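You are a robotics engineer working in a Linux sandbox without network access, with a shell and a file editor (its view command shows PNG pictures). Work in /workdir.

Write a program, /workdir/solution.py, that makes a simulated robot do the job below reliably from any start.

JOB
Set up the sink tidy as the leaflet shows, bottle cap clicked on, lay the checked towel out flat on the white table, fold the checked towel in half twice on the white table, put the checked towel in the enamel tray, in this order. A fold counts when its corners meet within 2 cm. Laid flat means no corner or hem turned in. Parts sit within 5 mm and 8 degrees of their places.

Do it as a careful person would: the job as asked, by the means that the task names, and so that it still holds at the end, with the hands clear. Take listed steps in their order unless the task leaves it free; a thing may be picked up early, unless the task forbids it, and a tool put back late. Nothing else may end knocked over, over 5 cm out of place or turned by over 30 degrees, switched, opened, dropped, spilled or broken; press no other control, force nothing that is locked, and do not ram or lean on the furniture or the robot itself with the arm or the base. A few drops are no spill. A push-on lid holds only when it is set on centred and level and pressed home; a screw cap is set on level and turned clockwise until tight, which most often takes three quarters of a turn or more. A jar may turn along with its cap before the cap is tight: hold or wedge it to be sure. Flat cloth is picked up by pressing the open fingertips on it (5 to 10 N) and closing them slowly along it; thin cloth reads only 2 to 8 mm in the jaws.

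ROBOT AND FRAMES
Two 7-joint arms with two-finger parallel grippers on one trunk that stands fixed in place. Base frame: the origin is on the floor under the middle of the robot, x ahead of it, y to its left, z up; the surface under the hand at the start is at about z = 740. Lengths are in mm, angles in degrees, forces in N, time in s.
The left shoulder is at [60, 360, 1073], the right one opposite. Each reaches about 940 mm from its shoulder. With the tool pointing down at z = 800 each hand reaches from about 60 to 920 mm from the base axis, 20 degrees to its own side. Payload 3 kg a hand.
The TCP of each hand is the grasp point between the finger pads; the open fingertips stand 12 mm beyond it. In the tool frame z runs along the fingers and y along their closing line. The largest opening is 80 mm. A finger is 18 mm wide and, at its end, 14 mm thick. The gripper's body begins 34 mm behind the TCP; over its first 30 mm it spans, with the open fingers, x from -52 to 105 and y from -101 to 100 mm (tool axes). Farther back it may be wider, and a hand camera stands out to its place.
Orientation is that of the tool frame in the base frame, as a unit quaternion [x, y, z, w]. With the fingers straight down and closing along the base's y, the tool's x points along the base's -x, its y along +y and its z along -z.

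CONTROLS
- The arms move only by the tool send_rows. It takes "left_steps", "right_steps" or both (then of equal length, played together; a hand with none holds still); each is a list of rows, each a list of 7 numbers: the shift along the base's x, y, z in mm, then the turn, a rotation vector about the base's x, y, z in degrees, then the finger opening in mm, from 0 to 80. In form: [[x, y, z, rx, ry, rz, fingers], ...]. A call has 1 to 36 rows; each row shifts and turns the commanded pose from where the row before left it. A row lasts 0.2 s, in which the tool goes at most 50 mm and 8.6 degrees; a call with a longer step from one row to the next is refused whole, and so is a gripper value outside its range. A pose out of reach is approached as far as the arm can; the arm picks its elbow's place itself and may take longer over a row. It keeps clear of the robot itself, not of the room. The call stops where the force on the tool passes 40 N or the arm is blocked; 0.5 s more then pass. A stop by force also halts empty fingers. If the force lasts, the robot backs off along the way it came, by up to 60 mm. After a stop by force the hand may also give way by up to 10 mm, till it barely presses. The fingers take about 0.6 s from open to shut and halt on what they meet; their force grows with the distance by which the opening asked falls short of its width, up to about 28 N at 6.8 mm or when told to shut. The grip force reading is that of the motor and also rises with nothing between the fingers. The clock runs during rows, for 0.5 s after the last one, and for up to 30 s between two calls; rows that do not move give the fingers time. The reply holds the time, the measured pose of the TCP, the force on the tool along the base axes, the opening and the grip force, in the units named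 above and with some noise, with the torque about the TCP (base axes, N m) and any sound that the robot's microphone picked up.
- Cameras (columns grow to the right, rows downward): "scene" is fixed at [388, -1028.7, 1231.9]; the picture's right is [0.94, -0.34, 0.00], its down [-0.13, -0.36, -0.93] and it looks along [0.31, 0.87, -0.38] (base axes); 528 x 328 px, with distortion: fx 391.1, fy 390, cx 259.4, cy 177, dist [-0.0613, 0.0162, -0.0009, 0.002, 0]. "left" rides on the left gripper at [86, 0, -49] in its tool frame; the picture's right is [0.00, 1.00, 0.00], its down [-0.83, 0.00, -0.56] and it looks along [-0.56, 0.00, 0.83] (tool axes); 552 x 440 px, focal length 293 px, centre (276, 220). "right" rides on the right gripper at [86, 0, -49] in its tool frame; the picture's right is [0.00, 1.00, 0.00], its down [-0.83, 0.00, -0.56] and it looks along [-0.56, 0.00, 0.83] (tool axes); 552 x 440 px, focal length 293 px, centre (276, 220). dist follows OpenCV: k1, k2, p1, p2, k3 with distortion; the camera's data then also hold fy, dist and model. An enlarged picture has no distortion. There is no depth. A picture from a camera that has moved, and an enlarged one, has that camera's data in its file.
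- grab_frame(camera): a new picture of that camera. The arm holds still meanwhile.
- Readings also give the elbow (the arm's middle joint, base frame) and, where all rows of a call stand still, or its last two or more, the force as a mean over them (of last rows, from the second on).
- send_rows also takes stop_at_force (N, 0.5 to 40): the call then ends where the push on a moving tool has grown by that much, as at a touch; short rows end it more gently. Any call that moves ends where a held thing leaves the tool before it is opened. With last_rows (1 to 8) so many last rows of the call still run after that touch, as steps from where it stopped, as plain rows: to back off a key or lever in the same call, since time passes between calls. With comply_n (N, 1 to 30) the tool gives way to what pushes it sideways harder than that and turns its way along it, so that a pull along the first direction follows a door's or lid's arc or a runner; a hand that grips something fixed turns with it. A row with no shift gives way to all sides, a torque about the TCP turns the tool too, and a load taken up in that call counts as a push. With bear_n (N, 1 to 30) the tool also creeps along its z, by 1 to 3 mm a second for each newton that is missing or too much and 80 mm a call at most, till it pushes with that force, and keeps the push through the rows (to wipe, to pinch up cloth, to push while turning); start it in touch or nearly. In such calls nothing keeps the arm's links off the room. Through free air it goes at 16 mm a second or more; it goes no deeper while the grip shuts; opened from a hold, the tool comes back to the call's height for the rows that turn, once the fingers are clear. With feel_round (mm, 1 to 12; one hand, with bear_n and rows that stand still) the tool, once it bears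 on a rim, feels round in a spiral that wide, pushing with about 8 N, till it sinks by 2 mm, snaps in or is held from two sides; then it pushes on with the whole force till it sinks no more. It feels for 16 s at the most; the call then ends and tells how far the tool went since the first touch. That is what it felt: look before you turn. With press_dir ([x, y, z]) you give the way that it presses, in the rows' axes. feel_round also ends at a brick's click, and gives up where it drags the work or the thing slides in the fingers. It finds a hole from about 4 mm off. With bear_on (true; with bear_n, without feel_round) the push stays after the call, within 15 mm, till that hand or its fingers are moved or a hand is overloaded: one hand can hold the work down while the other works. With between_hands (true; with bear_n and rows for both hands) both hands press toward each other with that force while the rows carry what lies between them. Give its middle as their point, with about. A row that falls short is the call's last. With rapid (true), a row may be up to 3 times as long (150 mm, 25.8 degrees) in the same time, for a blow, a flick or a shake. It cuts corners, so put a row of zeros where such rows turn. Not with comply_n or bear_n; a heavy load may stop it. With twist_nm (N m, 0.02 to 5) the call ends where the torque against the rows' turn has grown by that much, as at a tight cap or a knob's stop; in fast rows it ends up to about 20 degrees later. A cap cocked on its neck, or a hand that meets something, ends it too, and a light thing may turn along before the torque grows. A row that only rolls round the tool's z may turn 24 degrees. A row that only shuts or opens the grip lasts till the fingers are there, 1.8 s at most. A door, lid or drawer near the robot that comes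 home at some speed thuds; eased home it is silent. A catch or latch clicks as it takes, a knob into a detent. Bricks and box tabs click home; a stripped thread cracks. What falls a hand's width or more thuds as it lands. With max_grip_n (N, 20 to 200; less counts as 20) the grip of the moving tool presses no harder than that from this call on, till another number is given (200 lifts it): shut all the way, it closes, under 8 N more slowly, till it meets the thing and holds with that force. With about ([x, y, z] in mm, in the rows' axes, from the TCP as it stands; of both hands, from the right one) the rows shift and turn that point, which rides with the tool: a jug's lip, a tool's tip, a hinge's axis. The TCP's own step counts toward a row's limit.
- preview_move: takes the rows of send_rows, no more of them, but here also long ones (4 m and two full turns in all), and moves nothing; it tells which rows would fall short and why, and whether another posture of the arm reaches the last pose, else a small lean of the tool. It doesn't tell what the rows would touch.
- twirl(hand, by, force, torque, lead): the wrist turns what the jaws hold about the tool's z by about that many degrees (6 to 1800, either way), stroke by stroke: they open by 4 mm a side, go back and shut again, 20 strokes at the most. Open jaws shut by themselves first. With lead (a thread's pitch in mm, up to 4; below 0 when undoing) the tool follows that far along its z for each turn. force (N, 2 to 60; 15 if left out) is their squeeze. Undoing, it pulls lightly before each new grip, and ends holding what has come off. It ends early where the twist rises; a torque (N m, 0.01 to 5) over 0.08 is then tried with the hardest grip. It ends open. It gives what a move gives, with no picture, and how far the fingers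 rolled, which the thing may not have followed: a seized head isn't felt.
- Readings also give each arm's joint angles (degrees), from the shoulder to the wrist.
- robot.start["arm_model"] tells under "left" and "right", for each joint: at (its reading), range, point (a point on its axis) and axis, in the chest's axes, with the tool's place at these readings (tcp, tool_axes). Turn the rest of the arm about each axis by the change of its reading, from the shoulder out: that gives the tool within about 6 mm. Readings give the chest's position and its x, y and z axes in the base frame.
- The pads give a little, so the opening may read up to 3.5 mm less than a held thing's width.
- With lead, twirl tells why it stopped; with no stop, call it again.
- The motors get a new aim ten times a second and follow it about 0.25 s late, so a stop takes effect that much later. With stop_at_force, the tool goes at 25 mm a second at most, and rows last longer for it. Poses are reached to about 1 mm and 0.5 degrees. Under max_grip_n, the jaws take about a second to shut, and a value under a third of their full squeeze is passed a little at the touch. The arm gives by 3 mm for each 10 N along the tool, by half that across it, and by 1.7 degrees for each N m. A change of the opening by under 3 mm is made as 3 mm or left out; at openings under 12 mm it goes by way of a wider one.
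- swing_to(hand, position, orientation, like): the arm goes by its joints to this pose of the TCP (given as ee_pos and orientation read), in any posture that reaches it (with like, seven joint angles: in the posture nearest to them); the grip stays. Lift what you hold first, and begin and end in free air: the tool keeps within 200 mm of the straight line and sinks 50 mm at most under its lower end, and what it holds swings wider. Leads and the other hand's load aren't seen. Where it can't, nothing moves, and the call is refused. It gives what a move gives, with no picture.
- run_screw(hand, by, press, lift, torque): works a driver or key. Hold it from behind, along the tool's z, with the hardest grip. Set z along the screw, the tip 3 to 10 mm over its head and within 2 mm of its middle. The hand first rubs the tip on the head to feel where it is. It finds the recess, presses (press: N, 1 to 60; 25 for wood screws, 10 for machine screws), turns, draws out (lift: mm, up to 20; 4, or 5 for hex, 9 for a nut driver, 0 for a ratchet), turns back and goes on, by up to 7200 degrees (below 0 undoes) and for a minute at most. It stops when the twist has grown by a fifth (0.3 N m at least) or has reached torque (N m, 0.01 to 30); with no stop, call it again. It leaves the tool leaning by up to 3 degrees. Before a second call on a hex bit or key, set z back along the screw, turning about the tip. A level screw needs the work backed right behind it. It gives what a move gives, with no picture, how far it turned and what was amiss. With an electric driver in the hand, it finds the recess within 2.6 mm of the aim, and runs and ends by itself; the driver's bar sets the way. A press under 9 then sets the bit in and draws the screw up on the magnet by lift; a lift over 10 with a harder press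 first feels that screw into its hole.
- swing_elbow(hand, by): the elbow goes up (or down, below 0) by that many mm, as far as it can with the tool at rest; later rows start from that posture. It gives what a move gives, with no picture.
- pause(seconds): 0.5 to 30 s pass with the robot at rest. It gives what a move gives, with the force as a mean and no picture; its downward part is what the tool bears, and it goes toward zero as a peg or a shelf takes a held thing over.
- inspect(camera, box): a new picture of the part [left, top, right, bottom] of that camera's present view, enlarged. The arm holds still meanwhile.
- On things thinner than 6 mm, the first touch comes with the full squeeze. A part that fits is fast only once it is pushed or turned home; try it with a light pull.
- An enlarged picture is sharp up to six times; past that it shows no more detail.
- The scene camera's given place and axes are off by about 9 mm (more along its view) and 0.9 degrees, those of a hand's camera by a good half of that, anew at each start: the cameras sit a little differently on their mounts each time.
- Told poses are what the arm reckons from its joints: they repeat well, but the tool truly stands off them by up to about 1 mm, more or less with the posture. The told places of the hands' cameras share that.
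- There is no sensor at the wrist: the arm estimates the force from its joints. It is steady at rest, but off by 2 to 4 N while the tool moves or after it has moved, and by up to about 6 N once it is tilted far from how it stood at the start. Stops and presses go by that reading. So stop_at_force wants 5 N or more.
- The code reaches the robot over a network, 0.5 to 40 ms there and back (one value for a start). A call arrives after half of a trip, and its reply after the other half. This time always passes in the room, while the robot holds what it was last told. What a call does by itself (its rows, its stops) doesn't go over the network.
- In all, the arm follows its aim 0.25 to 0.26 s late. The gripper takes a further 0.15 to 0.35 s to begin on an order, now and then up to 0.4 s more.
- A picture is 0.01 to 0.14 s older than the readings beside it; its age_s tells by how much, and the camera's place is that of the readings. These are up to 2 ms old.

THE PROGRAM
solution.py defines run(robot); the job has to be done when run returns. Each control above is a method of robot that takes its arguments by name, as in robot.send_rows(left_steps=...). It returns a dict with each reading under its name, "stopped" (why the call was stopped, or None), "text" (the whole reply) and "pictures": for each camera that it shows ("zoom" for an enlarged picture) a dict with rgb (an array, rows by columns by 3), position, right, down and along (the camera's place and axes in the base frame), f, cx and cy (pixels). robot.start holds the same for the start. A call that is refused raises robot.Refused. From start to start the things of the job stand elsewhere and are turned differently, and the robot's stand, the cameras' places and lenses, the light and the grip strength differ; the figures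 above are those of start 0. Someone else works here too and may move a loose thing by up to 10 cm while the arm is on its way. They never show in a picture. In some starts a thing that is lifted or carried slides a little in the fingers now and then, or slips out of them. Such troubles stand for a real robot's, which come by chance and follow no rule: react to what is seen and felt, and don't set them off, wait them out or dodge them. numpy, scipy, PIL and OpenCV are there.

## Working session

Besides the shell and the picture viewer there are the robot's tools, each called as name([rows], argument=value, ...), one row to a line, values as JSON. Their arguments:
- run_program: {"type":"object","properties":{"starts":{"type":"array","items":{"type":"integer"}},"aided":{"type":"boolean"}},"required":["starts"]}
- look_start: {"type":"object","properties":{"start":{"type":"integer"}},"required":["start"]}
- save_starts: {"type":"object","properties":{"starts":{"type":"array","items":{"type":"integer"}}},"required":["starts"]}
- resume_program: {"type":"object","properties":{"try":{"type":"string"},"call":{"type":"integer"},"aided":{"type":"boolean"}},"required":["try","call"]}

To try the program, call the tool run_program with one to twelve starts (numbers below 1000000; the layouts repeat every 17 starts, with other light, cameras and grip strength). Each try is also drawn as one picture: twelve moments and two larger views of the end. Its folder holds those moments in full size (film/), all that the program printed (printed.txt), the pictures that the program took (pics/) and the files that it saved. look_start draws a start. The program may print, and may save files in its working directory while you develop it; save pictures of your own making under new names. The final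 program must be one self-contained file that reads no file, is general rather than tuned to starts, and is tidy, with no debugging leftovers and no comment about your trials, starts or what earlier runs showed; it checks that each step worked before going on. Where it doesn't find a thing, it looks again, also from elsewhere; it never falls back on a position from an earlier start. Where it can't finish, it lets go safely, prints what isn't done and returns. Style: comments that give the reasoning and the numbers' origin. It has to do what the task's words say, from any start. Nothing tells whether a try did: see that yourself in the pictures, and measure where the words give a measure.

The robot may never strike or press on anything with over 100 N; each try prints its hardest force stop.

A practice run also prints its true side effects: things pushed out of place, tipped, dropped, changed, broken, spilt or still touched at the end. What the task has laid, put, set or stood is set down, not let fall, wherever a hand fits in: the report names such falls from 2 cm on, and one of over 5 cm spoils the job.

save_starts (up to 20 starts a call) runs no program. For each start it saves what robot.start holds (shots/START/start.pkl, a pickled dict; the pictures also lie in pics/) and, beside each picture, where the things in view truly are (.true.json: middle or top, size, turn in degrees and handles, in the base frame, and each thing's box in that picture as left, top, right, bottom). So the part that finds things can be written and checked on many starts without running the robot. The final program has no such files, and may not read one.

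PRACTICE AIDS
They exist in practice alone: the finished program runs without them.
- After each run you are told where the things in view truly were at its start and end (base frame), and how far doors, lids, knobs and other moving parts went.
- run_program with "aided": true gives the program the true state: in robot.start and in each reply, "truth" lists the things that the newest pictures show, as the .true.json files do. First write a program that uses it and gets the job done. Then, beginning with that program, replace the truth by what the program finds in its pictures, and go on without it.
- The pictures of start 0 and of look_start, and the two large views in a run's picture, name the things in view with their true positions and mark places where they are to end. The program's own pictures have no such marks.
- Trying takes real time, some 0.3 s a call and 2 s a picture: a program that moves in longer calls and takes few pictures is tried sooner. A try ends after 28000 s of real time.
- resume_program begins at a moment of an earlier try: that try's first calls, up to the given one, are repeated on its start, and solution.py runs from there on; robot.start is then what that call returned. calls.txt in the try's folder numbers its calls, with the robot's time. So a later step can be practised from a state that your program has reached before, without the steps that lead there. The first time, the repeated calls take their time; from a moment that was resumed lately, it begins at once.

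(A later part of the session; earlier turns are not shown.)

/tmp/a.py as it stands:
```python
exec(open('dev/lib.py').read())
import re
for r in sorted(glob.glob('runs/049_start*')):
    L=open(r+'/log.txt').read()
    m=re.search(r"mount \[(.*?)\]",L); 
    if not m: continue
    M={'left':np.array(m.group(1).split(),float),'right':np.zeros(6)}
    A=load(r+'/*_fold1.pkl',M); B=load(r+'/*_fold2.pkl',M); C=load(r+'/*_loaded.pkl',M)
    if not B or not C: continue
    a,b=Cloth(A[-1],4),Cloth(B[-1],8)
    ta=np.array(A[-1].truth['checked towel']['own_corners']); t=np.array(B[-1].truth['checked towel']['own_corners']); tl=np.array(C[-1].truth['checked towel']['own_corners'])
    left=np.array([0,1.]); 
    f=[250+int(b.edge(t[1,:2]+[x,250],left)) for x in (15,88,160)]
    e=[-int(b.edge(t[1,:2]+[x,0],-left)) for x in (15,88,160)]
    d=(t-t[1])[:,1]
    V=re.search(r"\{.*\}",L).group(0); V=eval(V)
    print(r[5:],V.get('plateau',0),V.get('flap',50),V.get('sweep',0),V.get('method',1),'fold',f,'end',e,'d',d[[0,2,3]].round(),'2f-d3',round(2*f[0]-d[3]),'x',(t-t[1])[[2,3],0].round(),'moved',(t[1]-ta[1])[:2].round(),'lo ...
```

```bash
cd /workdir && ls && ls src dev && wc -l src/*.py && cat dev/mk.sh dev/v2.py
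```

```text
__pycache__
dev
pics
runs
shots
solution.py
src
start0
tmp
dev:
base.py
cl.py
cl2.py
clear.py
crop.py
e1.py
e2.py
e3.py
e4.py
e5.py
e6.py
e7.py
e8.py
e9.py
ed.py
f1.py
f2.py
f3.py
f4.py
g1.py
h0.py
h1.py
h2.py
h3.py
k0.py
k1.py
k2.py
k3.py
k4.py
last.sh
lay2.py
layouts.py
lib.py
m0.py
m1.py
mk.sh
mont.py
n1.py
n2.py
o1.py
o2.py
o2r.py
o3.py
o3r.py
p1.py
p2.py
pk.py
pm.py
q1.py
r.py
res.sh
sim0.py
t1.py
u1.py
u2.py
u3.py
u4.py
v1.py
v2.py

src:
a_head.py
b_rig.py
c1_shapes.py
c2_view.py
c3_find.py
c4_cloth.py
d_plan.py
e_room.py
f_tidy.py
g_towel.py
z_dbg.py
   49 src/a_head.py
  149 src/b_rig.py
  125 src/c1_shapes.py
  159 src/c2_view.py
  155 src/c3_find.py
   56 src/c4_cloth.py
   62 src/d_plan.py
  163 src/e_room.py
  198 src/f_tidy.py
  371 src/g_towel.py
   47 src/z_dbg.py
 1534 total
#!/bin/bash
cd /workdir; F=""; for a in "$@"; do F="$F dev/$a.py"; done; cat src/[a-y]*.py src/z_dbg.py $F > solution.py; python3 -m py_compile solution.py; date
V = dict(plateau=140, more=1, high=806, gap=55, aside=-1, tube=(32, 44))
def run(robot):
    room = Room(robot); rig = room.rig; truth(rig)
    try:
        room.survey(); s = TIDYX.index(int(W['tidy'][0])); log('front', room.front, TRUTH['white table']['top'][0] - 365)
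        V.update(hold=15, off=(0, 0, 2.2, 3)[s % 4], way=(0, 90, 180, 270)[s // 4 % 4]); log(V)
        Assembly(room).build(); say(rig, 'built')
        print([seated(rig, n)[1:] for n in SEATS])
    except GiveUp as e: print('GAVE UP', e)
TIDYX = [501, 646, 609, 547, 568, 578, 513, 502, 617, 607, 581, 556, 569, 422, 651, 461, 671]
```

```bash
cd /workdir && cat src/a_head.py src/b_rig.py src/c1_shapes.py
```

```text
import cv2
import numpy as np
from scipy import ndimage
from scipy.optimize import least_squares
from scipy.spatial.transform import Rotation

TABLE = 740.0
HANDS = ('left', 'right')
SHOULDER = {'left': np.array([60.0, 360.0]), 'right': np.array([60.0, -360.0])}
SHOULDER_HEIGHT = 1073.0
FINGERS_DOWN = Rotation.from_quat([0, 1, 0, 0])
UP = np.array([0, 0, 1.0, 0, 0, 0])
CAMERA_AT = np.array([86.0, 0.0, -49.0])
CAMERA_AXES = np.array([[0, 1, 0], [-0.8255, 0, -0.5644], [-0.5644, 0, 0.8255]]).T  # right, down, along


class GiveUp(Exception):
    """A step could not be done."""


def heading(degrees):
    return np.array([np.cos(np.radians(degrees)), np.sin(np.radians(degrees))])


def bearing(vector):
    return np.degrees(np.arctan2(vector[1], vector[0]))


def wrap(angle, middle=0.0, period=360.0):
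    """The angle, changed by whole periods to lie nearest to middle."""
    return (angle - middle + period / 2) % period - period / 2 + middle


def unit(vector):
    return vector / np.linalg.norm(vector)


def pose(xy, z, yaw, pitch=0.0, roll=0.0):
    return np.array([xy[0], xy[1], z, yaw, pitch, roll], float)


def at_height(at, z):
    return np.r_[at[:2], z, at[3:]]


def attitude(at):
    return Rotation.from_euler('ZYX', at[3:], degrees=True) * FINGERS_DOWN


class Rig:
    """The robot, with the newest readings and the pose each hand was last told."""

    def __init__(self, robot):
        self.robot = robot
        self.state = dict(robot.start)
        self.aim = {hand: self.measured(hand) for hand in HANDS}
        self.grip = {hand: min(80.0, self.width(hand)) for hand in HANDS}

    def call(self, name, **arguments):
        reply = getattr(self.robot, name)(**arguments)
        self.state.update(reply)
        for l in reply['text'].split('\n'):  #D
            if any(k in l.lower() for k in ('sound', 'click', 'thud', 'feel', 'felt')): log('   HEARD', l[:260])  #D
        return reply

    def measured(self, hand):
        at = np.array(self.state[hand + '_ee_pos'], float)
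        turn = Rotation.from_quat(self.state[hand + '_orientation']) * FINGERS_DOWN.inv()
        yaw, pitch, roll = turn.as_euler('ZYX', degrees=True)
        return pose(at, at[2], wrap(yaw, middle_yaw(hand, at)), pitch, roll)

    def force(self, hand):
        return np.array(self.state[hand + '_wrist_force'], float)

    def width(self, hand):
        return self.state[hand + '_grip_width']

    def rows(self, legs, turn_step=8.2):
        """Rows along straight legs; a leg is a dict of goals by hand, with its step in mm a row."""
        hands = [hand for hand in HANDS if any(hand in leg for leg in legs)]
        at = {hand: self.aim[hand] for hand in hands}
        rows = {hand: [] for hand in hands}
        for leg in legs:
            way = {hand: leg.get(hand, at[hand]) - at[hand] for hand in hands}
            count = max(max(np.linalg.norm(w[:3]) / leg.get('step', 45), np.abs(w[3:]).sum() / turn_step, 1)
                        for w in way.values())
            count = int(np.ceil(count))
            for hand in hands:
                for _ in range(count):
                    goal = at[hand] + way[hand] / count
                    turn = (attitude(goal) * attitude(at[hand]).inv()).as_rotvec(degrees=True)
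                    rows[hand].append([float(v) for v in (*(goal - at[hand])[:3], *turn, self.grip[hand])])
                    at[hand] = goal
        for hand in hands:  # the arm follows late, and is to be at rest when the call returns
            rows[hand].append([0.0] * 6 + [self.grip[hand]])
        return rows, at

    def move(self, *legs, **options):
        """Runs the legs; returns why the motion ended early, or None."""
        rows, goals = self.rows(legs)
        stopped = None
        for first in range(0, len(next(iter(rows.values()))), 36):
            steps = {hand + '_steps': rows[hand][first:first + 36] for hand in rows}
            reply = self.call('send_rows', **steps, **options)
            stopped = reply['stopped'] or ('short' if 'short by' in reply['text'] else None)
            if stopped == 'short': log('   SHORT', np.round(list(goals.values())).tolist(), [l[:10] + l[62:150] for l in reply['text'].split('\n') if 'short' in l])  #D
            elif stopped and 'as was asked' not in stopped: log('   STOP', stopped[:90], np.round([self.measured(h) for h in goals]).tolist())  #D
            if stopped:
                break
        misses = {hand: np.linalg.norm(self.measured(hand)[:3] - goal[:3]) for hand, goal in goals.items()}
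        if stopped == 'short' and max(misses.values()) < 10:
            stopped = None
        for hand, goal in goals.items():
            self.aim[hand] = goal if misses[hand] < 6 and not stopped else self.measured(hand)
        return stopped

    def reaches(self, hand, poses):
        """Whether the arm could go through the poses; nothing moves."""
        rows = self.rows([{hand: at, 'step': 200} for at in poses], 40)[0][hand]
        try:
            text = self.robot.preview_move(**{hand + '_steps': rows})['text']
        except self.robot.Refused:
            return False
        log('   preview', len(rows), text[:200].replace('\n', ' '))  #D
        return 'short by' not in text

    def go(self, hand, goal, step=45, **options):
        return self.move({hand: goal, 'step': step}, **options)

    def shifted(self, hands, by, step=45):
        return {**{hand: self.aim[hand] + np.r_[by, 0, 0, 0] for hand in hands}, 'step': step}

    def shift(self, hands, by, step=45, **options):
        return self.move(self.shifted(hands, by, step), **options)

    def swing(self, hand, goal):
        """Goes by the joints, to the posture with the elbow on top; tells whether there was a way."""
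        try:
            self.call('swing_to', hand=hand, position=goal[:3].tolist(), like=upright_joints(hand, goal).tolist(),
                      orientation=attitude(goal).as_quat().tolist())
        except self.robot.Refused:
            log('   swing refused', hand, np.round(goal).tolist())  #D
            return False
        self.aim[hand] = goal if np.linalg.norm(self.measured(hand)[:3] - goal[:3]) < 6 else self.measured(hand)
        return True

    def unwind(self, hand):
        """Long runs of rows let the elbow drift sideways, toward the joints' stops; this sets it upright."""
        drift = np.array(self.state[hand + '_joint angles']) - upright_joints(hand, self.aim[hand])
        if np.abs(drift[[0, 2]]).max() > 22:
            self.swing(hand, self.aim[hand])

    def jaws(self, hands, opening, **options):
        self.grip.update({hand: float(opening) for hand in hands})
        steps = {hand + '_steps': [[0.0] * 6 + [float(opening)]] for hand in hands}
        return self.call('send_rows', **steps, **options)['stopped']

    def jaws_one_sided(self, hand, opening, still, pace):
        """Works the jaws by pace mm a row while the hand follows, so that the finger on the side still stays where
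        it is. The gripper answers about a row later than the arm, so one of them is given a row's start."""
        first = self.grip[hand]
        count = int(np.ceil(abs(opening - first) / pace))
        shares = np.clip(np.arange(count + 4) / count, 0, 1)
        later = np.r_[0, shares[:-1]]
        moves, widths = (shares, later) if opening < first else (later, shares)
        way = (first - opening) / 2 * still
        steps = [[*map(float, share * way), 0.0, 0.0, 0.0, 0.0, float(first + width * (opening - first))]
                 for share, width in zip(np.diff(moves), widths[1:])]
        self.call('send_rows', **{hand + '_steps': steps}, max_grip_n=200)
        self.aim[hand] = self.aim[hand] + np.r_[way, 0, 0, 0, 0]
        self.grip[hand] = float(opening)


def middle_yaw(hand, xy):
    """The yaw at the middle of the last joint's range (-209 to 119 degrees)."""
    return bearing(xy[:2] - SHOULDER[hand]) + (45 if hand == 'right' else -45)


def wrist_of(hand, at):
    """The wrist from the shoulder. By the arm model it lies 210 mm behind the TCP and 88 mm to the near side."""
    axis = attitude(at).apply([0, 0, 1])
    arm = at[:3] - 210 * axis - np.r_[SHOULDER[hand], SHOULDER_HEIGHT]
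    return arm - 88 * unit(arm - (arm @ axis) * axis)


def upright_joints(hand, at):
    """Roughly the joint angles for a pose with the elbow on top; the links are 327 and 393 mm long."""
    wrist = wrist_of(hand, at)
    span = np.clip(np.linalg.norm(wrist), 220, 715)
    shoulder = (np.degrees(np.arccos(wrist[2] / np.linalg.norm(wrist)))
                - np.degrees(np.arccos((327 ** 2 + span ** 2 - 393 ** 2) / (2 * 327 * span))) - 14.6)
    elbow = 26.8 + np.degrees(np.arccos((span ** 2 - 327 ** 2 - 393 ** 2) / (2 * 327 * 393)))
    lean = at[4] * np.cos(np.radians(at[3] - bearing(wrist)))
    mirror = 1 if hand == 'right' else -1
    return np.array([mirror * bearing(wrist), shoulder, 0, elbow, 0, 180 - shoulder - elbow + lean,
                     mirror * (bearing(wrist) - at[3])])


# A thing's place is (x, y, z of its foot, yaw, pitch, roll). Round things are given by their outline
# (radius, height) from the foot up, the others by length, width and height.
PROFILES = {
    'cup': [(26.8, 0), (26.8, 66)],
    'brush': [(19.5, 0), (20, 16), (21, 34), (18, 37), (9, 46), (9, 72), (14.7, 84), (14.5, 95), (11, 100), (4, 101)],
    'bottle': [(26.3, 0), (26.5, 83.5), (10.7, 100), (10.7, 114)],
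    'cap': [(14.4, 0), (14.6, 13), (13, 17), (4.5, 19), (4.5, 27)]}
BLOCKS = {'tidy': (156, 110, 32), 'sponge': (83, 22.4, 57), 'squeezed sponge': (83, 16, 57), 'tray': (232, 316, 26)}
HOLES, HOLE_RADIUS = ((-39, -16), (39, -16)), 28.0
CUP_BORE = 25.7
SLOT, SLOT_SIZE = (0, 36), (88, 25.5)
TABLE_TOP = np.array([0, 0, TABLE, 0, 0, 0])
LEAFLET_LEAN = 0.5  # mm back for each mm up


def axes_of(place):
    return Rotation.from_euler('ZYX', place[3:], degrees=True).as_matrix()


def to_base(place, points):
    return points @ axes_of(place).T + place[:3]


def to_own(place, points):
    return (points - place[:3]) @ axes_of(place)


def grid(xs, ys, zs):
    return np.array(np.meshgrid(xs, ys, zs)).reshape(3, -1).T


def circle(count):
    return heading(np.arange(count) * 360 / count).T


def distance_to(name, place, points):
    """Signed distances of points from a thing."""
    x, y, up = np.moveaxis(to_own(place, points), -1, 0)
    if name in PROFILES:
        outline = np.array(PROFILES[name], float)
        chain = np.vstack([[0, 0], outline, [0, outline[-1, 1]]])
        out = np.hypot(x, y)
        gaps = []
        for (r, h), (dr, dh) in zip(chain, np.diff(chain, axis=0)):
            share = np.clip(((out - r) * dr + (up - h) * dh) / (dr * dr + dh * dh), 0, 1)
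            gaps.append(np.hypot(out - r - share * dr, up - h - share * dh))
        inside = out < np.interp(up, outline[:, 1], outline[:, 0], left=0, right=0)
        return np.min(gaps, axis=0) * np.where(inside, -1, 1)
    if name == 'table':
        return up
    if name == 'leaflet':  # its place is the middle of its lower edge; an A3 sheet
        beyond = np.array([np.abs(x) - 210, (LEAFLET_LEAN * up - y) * 0.9, up - 265])
    else:
        length, width, top = BLOCKS[name]
        beyond = np.array([np.abs(x) - length / 2, np.abs(y) - width / 2, np.abs(up - top / 2) - top / 2])
    return np.linalg.norm(np.maximum(beyond, 0), axis=0) + np.minimum(beyond.max(axis=0), 0)


def line_edge(start, end, margin):
    """Rows of (point, direction) along a straight edge, its ends left out."""
    start, end = np.array(start, float), np.array(end, float)
    length = np.linalg.norm(end - start)
    way = (end - start) / length
    return [np.r_[start + s * way, way] for s in np.arange(margin, length - margin + 0.1, max(3, length / 40))]


def ring_edge(middle, radius, height, directions):
    return [np.r_[middle + radius * d, height, -d[1], d[0], 0] for d in directions]


def frame_edges(middle, size, height):
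    corners = [np.r_[np.add(middle, np.multiply(size, sign) / 2), height]
               for sign in ((-1, -1), (1, -1), (1, 1), (-1, 1))]
    return [row for k in range(4) for row in line_edge(corners[k - 1], corners[k], 4)]


def block_outline(size, eye, margin):
    """The edges of a box between a face that the eye sees and one that it does not."""
    middle, half = np.array([0, 0, size[2] / 2]), np.array(size) / 2
    rows = []
    for along, a, b in ((0, 1, 2), (1, 2, 0), (2, 0, 1)):
        for sign_a, sign_b in ((-1, -1), (-1, 1), (1, -1), (1, 1)):
            if (sign_a * (eye - middle)[a] > half[a]) != (sign_b * (eye - middle)[b] > half[b]):
                ends = np.tile(half, (2, 1))
                ends[:, [a, b]] *= sign_a, sign_b
                ends[0, along] *= -1
                rows += line_edge(*(ends + middle), margin)
    return rows


def round_outline(profile, eye):
    """Where the lines of sight graze a turned thing: on its flanks, and on the rings where flanks meet."""
    outline = np.array(profile, float)
    steps = np.diff(outline, axis=0)
    normals = np.vstack([[0, -1], [unit(np.array([dh, -dr])) for dr, dh in steps], [0, 1]])
    rows = []
    for start, step, (out, up) in zip(outline, steps, normals[1:]):
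        count = int(np.ceil(np.linalg.norm(step) / 4))
        for radius, height in start + np.outer((np.arange(count) + 0.5) / count, step):
            cosine = (radius - up * (eye[2] - height) / out) / max(np.hypot(*eye[:2]), 1e-6)
            for side in (-1, 1) if abs(cosine) < 1 else ():
                d = heading(bearing(eye) + side * np.degrees(np.arccos(cosine)))
                rows.append(np.r_[radius * d, height, unit(np.r_[step[0] * d, step[1]])])
    for k, (radius, height) in enumerate(outline):
        around = circle(int(radius * 2.2))
        seen = [out * (around @ eye[:2] - radius) + up * (eye[2] - height) > 0 for out, up in normals[k:k + 2]]
        if normals[k + 1, 1] > normals[k, 1]:
            rows += ring_edge(np.zeros(2), radius, height, around[seen[0] != seen[1]])
    return rows


def edges_of(name, eye):
    """Rows of (point, direction), in the thing's frame, of the edges that show from the eye."""
    if name == 'tidy':
        length, width, top = BLOCKS[name]
        rows = frame_edges((0, 0), (length, width), top) + frame_edges(SLOT, SLOT_SIZE, top)
        rows += [row for hole in HOLES for row in ring_edge(np.array(hole), HOLE_RADIUS, top, circle(48))]
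    elif name in BLOCKS:
        rows = block_outline(BLOCKS[name], eye, 25 if name == 'tray' else 5)
    else:
        rows = round_outline(PROFILES[name], eye)
    if name == 'cup':  # the rim's inner edge shows far better than its outer one
        top = PROFILES[name][-1][1]
        rows = [row for row in rows if row[2] < top] + ring_edge(np.zeros(2), CUP_BORE, top, circle(60))
    return np.array(rows)
```

```bash
cd /workdir && cat src/d_plan.py src/e_room.py src/f_tidy.py
```

```text
def hand_points(opening):
    """Points on the lower side of the fingers, the body, the camera and the wrist, in the tool frame."""
    half = opening / 2
    return np.vstack([
        grid([-9, 0, 9], [-half - 14, -half, half, half + 14], [12]),
        grid([-10, 10], [-half - 26, half + 26], [-14]),
        grid(np.linspace(-42, 36, 7), np.linspace(-101, 101, 17), [-34]),
        grid([-52, 36], np.linspace(-104, 104, 9), [-64, -110]),
        grid(np.linspace(48, 105, 6), [-20, 0, 20], [-34, -64]),
        *[np.c_[62 * circle(12), np.full(12, z)] for z in (-150, -200, -250)]])


def in_tool(at, points):
    return attitude(at).inv().apply(points - at[:3])


def clearance(poses, points, things):
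    """The least distance of tool-frame points from the things, for each of the poses."""
    poses = np.atleast_2d(poses)
    turned = (Rotation.from_euler('ZYX', poses[:, 3:], degrees=True) * FINGERS_DOWN).as_matrix()
    placed = points @ turned.transpose(0, 2, 1) + poses[:, None, :3]
    return np.min([distance_to(name, place, placed).min(axis=1) for name, place in things.items()]
                  + [np.full(len(poses), np.inf)], axis=0)


def in_reach(hand, at, spare=0):
    """The elbow must be neither stretched nor folded up, and the last joint off its stops."""
    return 250 < np.linalg.norm(wrist_of(hand, at)) < 698 - spare and abs(at[3] - middle_yaw(hand, at)) < 160


def leaned(hand, at):
    """The pose, with the fingers tipped toward or away from the shoulder as far as reaching it takes."""
    turn = heading(bearing(at[:2] - SHOULDER[hand]) - at[3])
    for lean in sorted(range(-40, 41, 4), key=abs):
        tipped = at + np.r_[0, 0, 0, 0, -lean * turn[0], lean * turn[1]]
        if in_reach(hand, tipped):
            return tipped
    return at


def viewpoint(hand, target, distance, yaw, pitches, things):
    """A pose whose camera has the target in the middle of the part of its picture that is above the fingers."""
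    sight = CAMERA_AT + distance * CAMERA_AXES @ unit(np.array([0, -0.22, 1]))
    for pitch in pitches:
        at = pose((0, 0), 0, yaw, pitch)
        at[:3] = target - attitude(at).apply(sight)
        if in_reach(hand, at, 20) and clearance(at, hand_points(80), things)[0] > 18:
            return at
    return None


def overlook(hand, corners, yaw):
    """The pose in reach whose camera is nearest to the corners and has them all in its picture, above the fingers."""
    def merit(at):
        seen = (in_tool(at, corners) - CAMERA_AT) @ CAMERA_AXES
        across, down = 293 * seen[:, :2].T / seen[:, 2]
        spare = np.min([276 - np.abs(across), 220 + down, 70 - down])  # pixels; the fingers begin 70 below the centre
        return 10 * min(spare, 18) - np.linalg.norm(seen, axis=1).max()

    poses = (pose((x, corners[:, 1].mean()), z, yaw, pitch) for x in range(400, 780, 30)
             for z in range(960, 1260, 30) for pitch in range(-2, 35, 6))
    return max((at for at in poses if in_reach(hand, at, 20)), key=merit)
PARTS = ('sponge', 'cup', 'brush', 'bottle', 'cap')
# For the left and the right hand: high enough to clear the leaflet, and together they show the whole table.
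SURVEY = [(pose((480, 380), 1150, 0, 16), pose((470, -340), 1150, 0, 16)),
          (pose((660, 300), 1130, 0, 12), pose((690, -260), 1130, 0, 12)),
          (pose((560, 560), 1130, -70, 14), pose((680, -450), 1130, 30, 12)),
          (pose((560, 200), 1130, -160, 16), pose((520, -300), 1140, 160, 14))]


class Room:
    """What is known of the table and the things on it, and ways that keep clear of them."""

    def __init__(self, robot):
        self.rig = Rig(robot)
        self.mount = {hand: np.zeros(6) for hand in HANDS}
        self.things = {}
        self.front = self.right = None  # x of the table's front edge, y of its right one
        self.towel = None  # its middle
        self.park = {'left': pose((440, 620), 1020, -45), 'right': pose((480, -380), 1060, 45)}

    def others(self, *names):
        return {name: place for name, place in self.things.items() if name not in names}

    def look(self, hand, tag=''):
        picture = self.rig.call('grab_frame', camera=hand)['pictures'][hand]
        keep(self.rig, picture, tag)  #D
        return View(picture, self.rig.width(hand), self.mount[hand])

    def way(self, hand, goal):
        """The corners of the lowest way to the goal that clears the things: up, across and down."""
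        start = self.rig.aim[hand]
        points = hand_points(max(self.rig.grip[hand], 40))
        for level in max(min(start[2], goal[2]), 830) + np.arange(0, 300, 15):
            ends = [at if at[2] >= level else leaned(hand, at_height(at, level)) for at in (start, goal)]
            if clearance(np.linspace(*ends, 14)[1:-1], points, self.things).min() > 20:
                break
        return [*ends, goal]

    def travel(self, goals):
        """Takes empty hands to their goals. Where the arms hinder each other or the joints wind up, each goes alone."""
        rig = self.rig
        ways = {hand: self.way(hand, goal) for hand, goal in goals.items()}
        if rig.move(*[{hand: ways[hand][k] for hand in goals} for k in range(3)]):
            for hand, goal in [*goals.items()] * 2:
                rig.unwind(hand)
                if np.abs(rig.aim[hand] - goal).max() > 3 and rig.move(*[{hand: at} for at in self.way(hand, goal)]):
                    if min(rig.aim[hand][2], goal[2]) > 1000:  # a swing may sag by 50 mm
                        rig.swing(hand, goal)
        for hand in goals:
            if rig.aim[hand][2] > 850:
                rig.unwind(hand)
        return all(np.abs(rig.aim[hand] - goal).max() < 12 for hand, goal in goals.items())

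    def orbit(self, hand, target, distance, count, pitches=(0, 15, -12, 30, 42), tag='orbit'):
        """Yields views of the target from so many sides."""
        yaws = middle_yaw(hand, target) + np.arange(-135, 136, 15)
        poses = [viewpoint(hand, target, distance, yaw, pitches, self.things) for yaw in yaws]
        poses = [at for at in poses if at is not None]
        if poses and abs(poses[-1][3] - self.rig.aim[hand][3]) < abs(poses[0][3] - self.rig.aim[hand][3]):
            poses.reverse()
        self.rig.grip[hand] = 80.0
        for k in np.unique(np.linspace(0, len(poses) - 1, count).round()) if poses else []:
            self.travel({hand: poses[int(k)]})
            yield self.look(hand, tag)

    def far_views(self, shift=0):
        views = {hand: [] for hand in HANDS}
        self.rig.grip.update(left=80.0, right=80.0)
        for poses in SURVEY:
            self.travel({hand: at + np.r_[-shift, shift, np.zeros(4)] for hand, at in zip(HANDS, poses)})
            for hand in HANDS:
                views[hand].append(self.look(hand, 'survey'))
        return views

    def area(self, name):
        """The corners of the part of the table where the thing can be."""
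        if name == 'tray':
            return np.array([[self.front + 80, 100], [self.front + 620, 900]])
        return np.array([[self.front + 12, self.right + 12], [self.things['leaflet'][0] + 50, 100]])

    def find_table(self, views):
        self.front = table_edge(views, 0, np.arange(150, 600, 1.5), np.arange(-480, -100, 20))
        if self.front is None:
            return False
        self.right = table_edge(views, 1, np.arange(-800, -400, 1.5), self.front + np.arange(20, 400, 20))
        leaflet = locate_leaflet(views, self.front)
        self.things = {} if leaflet is None else {'leaflet': leaflet}
        return self.right is not None and leaflet is not None

    def calibrate(self, hand, name, far, distance):
        """Finds a big thing and circles it. Seen from all sides, near and far, its edges tell both where it is and
        how the camera really sits. The near views are added to the far ones."""
        turns = np.array([(yaw, 0.0, 0.0) for yaw in range(0, 180, 10)])
        place, like = search(name, far, plan_grid(*self.area(name), 10), turns, 1)[0]
        near = list(self.orbit(hand, place[:3] + [0, 0, 30], distance, 4, tag=name + '_orbit')) if like > 0.4 else []
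        if len(near) < 3:
            return False
        fits = []
        for turn in (0, 180):  # the colours do not tell the tidy's front from its back
            mount = self.mount[hand].copy()
            for view in near:
                view.correct(mount)
            fits.append((*fit(name, place + [0, 0, 0, turn, 0, 0], near, {}, (0, 1, 3), (16, 9, 4, 2.5, 2), mount), mount))
        place, _, mount = max(fits, key=lambda result: result[1])
        far += near
        for view in far:
            view.correct(mount)
        place, met = fit(name, place, far, self.others(name), (0, 1, 3), (9, 4, 2.5, 2, 2), mount)
        log('   calibrated', name, round(float(like), 2), [round(f[1], 2) for f in fits], round(met, 2), mount.round(1))  #D
        if met > 0.72:
            self.things[name], self.mount[hand] = place, mount
        return met > 0.72

    def survey(self):
        for shift in (0, 35, -35):
            views = self.far_views(shift)
            if (self.find_table(views['right']) and self.calibrate('right', 'tidy', views['right'], 240)
                    and self.calibrate('left', 'tray', views['left'], 350)):
                break
        else:
            raise GiveUp('the table, the leaflet, the tidy or the tray is not to be seen')
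        self.front = table_edge(views['right'], 0, self.front + np.arange(-30, 30), np.arange(-480, -100, 20)) or self.front
        cloth = max((Cloth(view) for view in views['left'][:len(SURVEY)]), key=lambda cloth: cloth.area)
        self.towel = cloth.middle if cloth.area else np.array([self.front + 250, 50])
        order = ('bottle', 'sponge', 'brush', 'cap', 'cup')  # the plainest first, for each rules its place out
        for name in order:
            place = locate(name, views['right'], self.things, *self.area(name))
            if place is not None:
                self.things[name] = place
        for name in order:
            if name not in self.things:
                self.find(name, self.area(name).mean(axis=0))
        errors(self)  #D

    def find(self, name, near):
        """Looks for a thing that has been moved or has fallen: first around a point, then all over the table, and
        at last from close by."""
        hand = 'left' if name == 'tray' else 'right'
        self.things.pop(name, None)
        low, high = self.area(name)
        views = list(self.orbit(hand, np.r_[near, TABLE], 400, 3, tag='find'))
        place = locate(name, views, self.things, np.maximum(low, near - 220), np.minimum(high, near + 220), True)
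        if place is None:
            place = locate(name, self.far_views(20)[hand], self.things, low, high, True)
        if place is None:
            raise GiveUp(f'the {name} is not to be found')
        if name in PARTS:
            middle = to_base(place, middle_of(name))
            views = list(self.orbit(hand, middle, 230, 3, tag='close'))
            closer = locate(name, views, self.things, middle[:2] - 21, middle[:2] + 21, True)
            place = place if closer is None else closer
        self.things[name] = place
        errors(self, name)  #D

    def confirm(self, name, views):
        """Whether the views show the thing within a few mm of where it was thought; its place is refined."""
        before = self.things[name]
        place, met = fit(name, before, views, self.others(name), loose(name, before), (12, 5, 2.5, 2))
        like = likeness(name, place[None], views)[0]
        log('   confirm', name, (place - before)[[0, 1, 3]].round(1).tolist(), round(met, 2), round(float(like), 2))  #D
        if met < 0.5 or np.linalg.norm(place[:2] - before[:2]) > 12:
            return False
        self.things[name] = place
        return True
# From the leaflet, in its order: where each part's foot belongs in the tidy's frame, turned like the tidy. That puts
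# the sponge's green side outward and the bottle's label to the front.
SEATS = {'sponge': (*SLOT, 6), 'cup': (*HOLES[0], 6), 'brush': (*HOLES[0], 10), 'bottle': (*HOLES[1], 6),
         'cap': (*HOLES[1], 106)}
DEPTHS = {'sponge': 26, 'cup': 26, 'brush': 62, 'bottle': 26, 'cap': 14}  # how far each goes in, or on
GRIP_HEIGHTS = {'sponge': 54, 'cup': 62, 'brush': 90, 'bottle': 112, 'cap': 16}  # near the top, to clear the others
OPENINGS = {'sponge': (45, 15, 36), 'cup': (76, 0, 64), 'brush': (56, 0, 44), 'bottle': (48, 0, 40),
            'cap': (54, 0, 44)}  # to come, to hold, to let go


def grip_pose(name, place, grip):
    """A grip is a shift along the part's length, the hand's yaw from the part's, and the hand's pitch and roll."""
    along, turn, pitch, roll = grip
    xy = place[:2] + along * heading(place[3])
    return pose(xy, place[2] + GRIP_HEIGHTS[name], wrap(place[3] + turn, middle_yaw('right', xy)), pitch, roll)


class Assembly:
    """The right hand sets up the sink tidy."""

    def __init__(self, room):
        self.room, self.rig = room, room.rig

    def seat(self, name):
        tidy = self.room.things['tidy']
        place = np.r_[to_base(tidy, np.array(SEATS[name], float)), tidy[3:]]
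        return np.r_[self.room.things['bottle'][:2], place[2:]] if name == 'cap' else place

    def merits(self, name, place, grips, opening):
        """Grips are good that clear the other things and are in easy reach, there and well above."""
        poses = np.array([grip_pose(name, place, grip) for grip in grips])
        clear = np.minimum(clearance(poses, hand_points(opening), self.room.others(name)), 16)
        reached = [in_reach('right', at) and in_reach('right', at + 130 * UP) for at in poses]
        twist = poses[:, 3] - middle_yaw('right', place)
        return np.where(reached, clear, -999) - np.abs(twist + 30) / 60 - np.maximum(np.abs(twist) - 145, 0) / 3

    def plan(self, name):
        """The grips on the part where it stands and at its seat. A round part may be turned on the way, and a sponge
        that is taken askew turns to lie along the pads."""
        flat = name == 'sponge'
        turns = [side + off for side in (0, 180) for off in range(-20, 21, 10)] if flat else range(0, 360, 10)
        grips = np.array([(along, turn, pitch, roll) for along in ((0, -22, 22) if flat else (0,)) for turn in turns
                          for pitch in (0, 12, -12, 22, 32) for roll in (range(-18, 19, 9) if flat else (0,))], float)
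        along, turn, pitch, roll = grips.T
        askew = np.abs(wrap(turn, 0, 180)) * flat
        here = self.merits(name, self.room.things[name], grips, OPENINGS[name][0]) - askew / 5 - np.abs(roll) / 4
        there = self.merits(name, self.seat(name), grips, OPENINGS[name][2]) - 99 * (askew + np.abs(roll))
        leeway = {'sponge': 20, 'bottle': 0}.get(name, 180)
        alike = (along[:, None] == along) & (pitch[:, None] == pitch) & (np.abs(wrap(turn[:, None] - turn)) <= leeway)
        merit = np.minimum.outer(here, there) + 0.2 * np.maximum.outer(here, there) - np.abs(pitch) / 5 - np.abs(along) / 8
        first, last = np.unravel_index(np.where(alike, merit, -np.inf).argmax(), merit.shape)
        log('  plan', name, grips[first], grips[last], round(here[first], 1), round(there[last], 1))  #D
        if min(here[first], there[last]) < -25:
            raise GiveUp(f'there is no room to take the {name}')
        return grips[first], grips[last]

    def read_label(self):
        """Goes round the bottle until an end of its label has been seen well."""
        room, views = self.room, []
        for view in room.orbit('right', room.things['bottle'][:3] + [0, 0, 50], 210, 4, (-12, 0, 15, 30, 42), 'label'):
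            views.append(view)
            if not room.confirm('bottle', views):
                return False
            yaw = label_yaw(room.things['bottle'], views, room.others('bottle'))
            if yaw is not None:
                room.things['bottle'][3] = yaw
                return True
        return False

    def carry(self, name, load, goal):
        """Takes the held part, given as points in the tool frame, to the goal, no higher than the things on the way
        demand. Tells whether it arrived."""
        rig = self.rig
        points = np.vstack([hand_points(rig.width('right')), load])
        things = {**self.room.others(name), 'table': TABLE_TOP + 10 * UP}
        for _ in range(3):
            start = rig.aim['right']
            count = 3 + int(max(np.linalg.norm((goal - start)[:2]) / 28, np.abs(goal - start)[3:].sum() / 8))
            way = np.linspace(at_height(start, min(start[2], goal[2])), at_height(goal, min(start[2], goal[2])), count)
            for at in way:
                while at[2] < 1100 and clearance(at, points, things)[0] < 9:
                    at[2] += 5
            heights = ndimage.maximum_filter1d(np.maximum(way[:, 2], np.r_[start[2], np.zeros(count - 2), goal[2]]), 3)
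            way[:, 2] = np.minimum(np.maximum.accumulate(heights), np.maximum.accumulate(heights[::-1])[::-1])
            stopped = rig.move(*[{'right': at, 'step': 30} for at in (*way, goal)])
            if not stopped or rig.width('right') < 8:
                break
        say(rig, 'carried', ['right'])  #D
        return not stopped and rig.width('right') > 8

    def held_place(self, name, view, expected):
        """Where the view shows the part in the fingers, in which it may have slid; None if it is not there."""
        shape = 'squeezed sponge' if name == 'sponge' else name
        place, met = fit(shape, expected, [view], self.room.others(name), (0, 1, 2), (20, 9, 4, 2.5, 2))
        like = likeness(name, expected[None], [view])[0]
        log('   held', (place - expected)[:3].round(1).tolist(), round(met, 2), round(float(like), 2), 'true', (W[name] - expected)[:3].round(1).tolist() if name in W else '', TRUTH.get(NAMES[name], {}).get('tilt'))  #D
        if name == 'sponge' and like < 0.3:
            return None
        # A single view is good to about 3 mm, which is worse than the grip itself unless the part has slid.
        return place if met > 0.6 and np.linalg.norm((place - expected)[:3]) > 4.5 else expected

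    def lower(self, goal):
        """Goes down to a little below the goal, or till the part touches; gives the height that is then left."""
        self.rig.go('right', goal - 3 * UP, 4, stop_at_force=8)
        return self.rig.measured('right')[2] - goal[2]

    def insert(self, name, goal):
        """Lowers the part into its seat. The holes leave about 1.3 mm of play, so it may have to feel for them."""
        rig = self.rig
        left = self.lower(goal)
        log('   lowered', round(left, 1))  #D
        if left > 0.6 * DEPTHS[name]:
            rig.call('send_rows', right_steps=[[0.0] * 6 + [rig.grip['right']]] * 4, bear_n=8, feel_round=4,
                     press_dir=[0, 0, -1])
            rig.aim['right'] = np.r_[rig.measured('right')[:3], goal[3:]]
            log('   felt', (rig.aim['right'] - goal)[:3].round(1))  #D
            left = self.lower(at_height(rig.aim['right'], goal[2]))
            log('   lowered', round(left, 1))  #D
        if left > 0.6 * DEPTHS[name]:
            return False
        if name == 'cap':
            rig.shift(['right'], (0, 0, -14), 1.5, stop_at_force=28)
            say(rig, f'pressed {goal[2]:.1f}', ['right'])  #D
        return True

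    def let_go(self, opening):
        self.rig.jaws(['right'], opening)
        at = self.rig.aim['right']
        self.rig.move({'right': at + 30 * UP, 'step': 15}, {'right': leaned('right', at_height(at, 945))})

    def put(self, name):
        """One attempt to bring a standing part to its seat; tells whether it went in."""
        room, rig = self.room, self.rig
        if name == 'bottle' and not self.read_label():
            return False
        first, last = self.plan(name)
        wide, hold, narrow = OPENINGS[name]
        if name == 'sponge': hold = V['hold']  #D
        rig.grip['right'] = float(wide)
        if not (room.travel({'right': grip_pose(name, room.things[name], first) + 70 * UP})
                and room.confirm(name, [room.look('right', name + '_hover')])):
            return False
        errors(room, name)  #D
        pick = grip_pose(name, room.things[name], first)
        if rig.move({'right': pick + 45 * UP, 'step': 25}, {'right': pick + 20 * UP, 'step': 25}, {'right': pick, 'step': 10}):
            return False
        rig.jaws(['right'], hold)
        if name == 'sponge':  # the jaws overshoot on it, and it springs back slowly
            rig.call('pause', seconds=0.5)
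        say(rig, name + ' gripped', ['right'])  #D
        seat, above = self.seat(name), (DEPTHS[name] + 16) * UP
        goal = grip_pose(name, seat, last)
        load = in_tool(goal, to_base(seat, hull_of(name)))
        if rig.width('right') > 8 and self.carry(name, load, goal + above):
            view = room.look('right', name + '_over')
            held = self.held_place(name, view, seat + above)
            if held is not None:
                slid = np.r_[(held - seat - above)[:3], 0, 0, 0]
                slid[:2] += V['off'] * heading(goal[3] + V['way'])  #D
                tidy = room.things['tidy']
                place, met = fit('tidy', tidy, [view], {**room.others('tidy'), name: held}, (0, 1, 3))
                log('   tidy', (place - tidy)[[0, 1, 3]].round(1), round(met, 2))  #D
                if met > 0.5 and np.linalg.norm((place - tidy)[:2]) < 6:
                    rig.go('right', goal + above - slid, 10)
                    if self.insert(name, goal - slid):
                        room.things[name] = seat + np.r_[(rig.measured('right') - goal + slid)[:2], np.zeros(4)]
                        self.let_go(narrow)
                        return True
                # The seat is not as it was seen, so the part goes back while the tidy is looked at anew.
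                if self.carry(name, load, pick + 16 * UP):
                    self.lower(pick)
                    self.let_go(wide)
                    room.find('tidy', tidy[:2])
                    return False
        room.things[name] = np.r_[rig.aim['right'][:2], TABLE, 0, 0, 0]
        self.let_go(wide)
        return False

    def is_seated(self, name):
        room, seat = self.room, self.seat(name)
        place, met = fit(name, room.things[name], [room.look('right', name + '_done')], room.others(name), loose(name, seat))
        log('   SEATED', name, (place - seat)[[0, 1, 3]].round(1).tolist(), round(met, 2), seated(self.rig, name))  #D
        return met > 0.35 and np.linalg.norm((place - seat)[:2]) < (20 if name == 'sponge' else 5)

    def build(self):
        room = self.room
        for name in SEATS:
            for _ in range(6):
                if room.things[name][4:].any():
                    self.stand_up(name)
                elif self.put(name) and self.is_seated(name):
                    break
                room.find(name, room.things[name][:2])
            else:
                raise GiveUp(f'the {name} is not in its place')

    def stand_up(self, name):
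        raise GiveUp('fallen')
```

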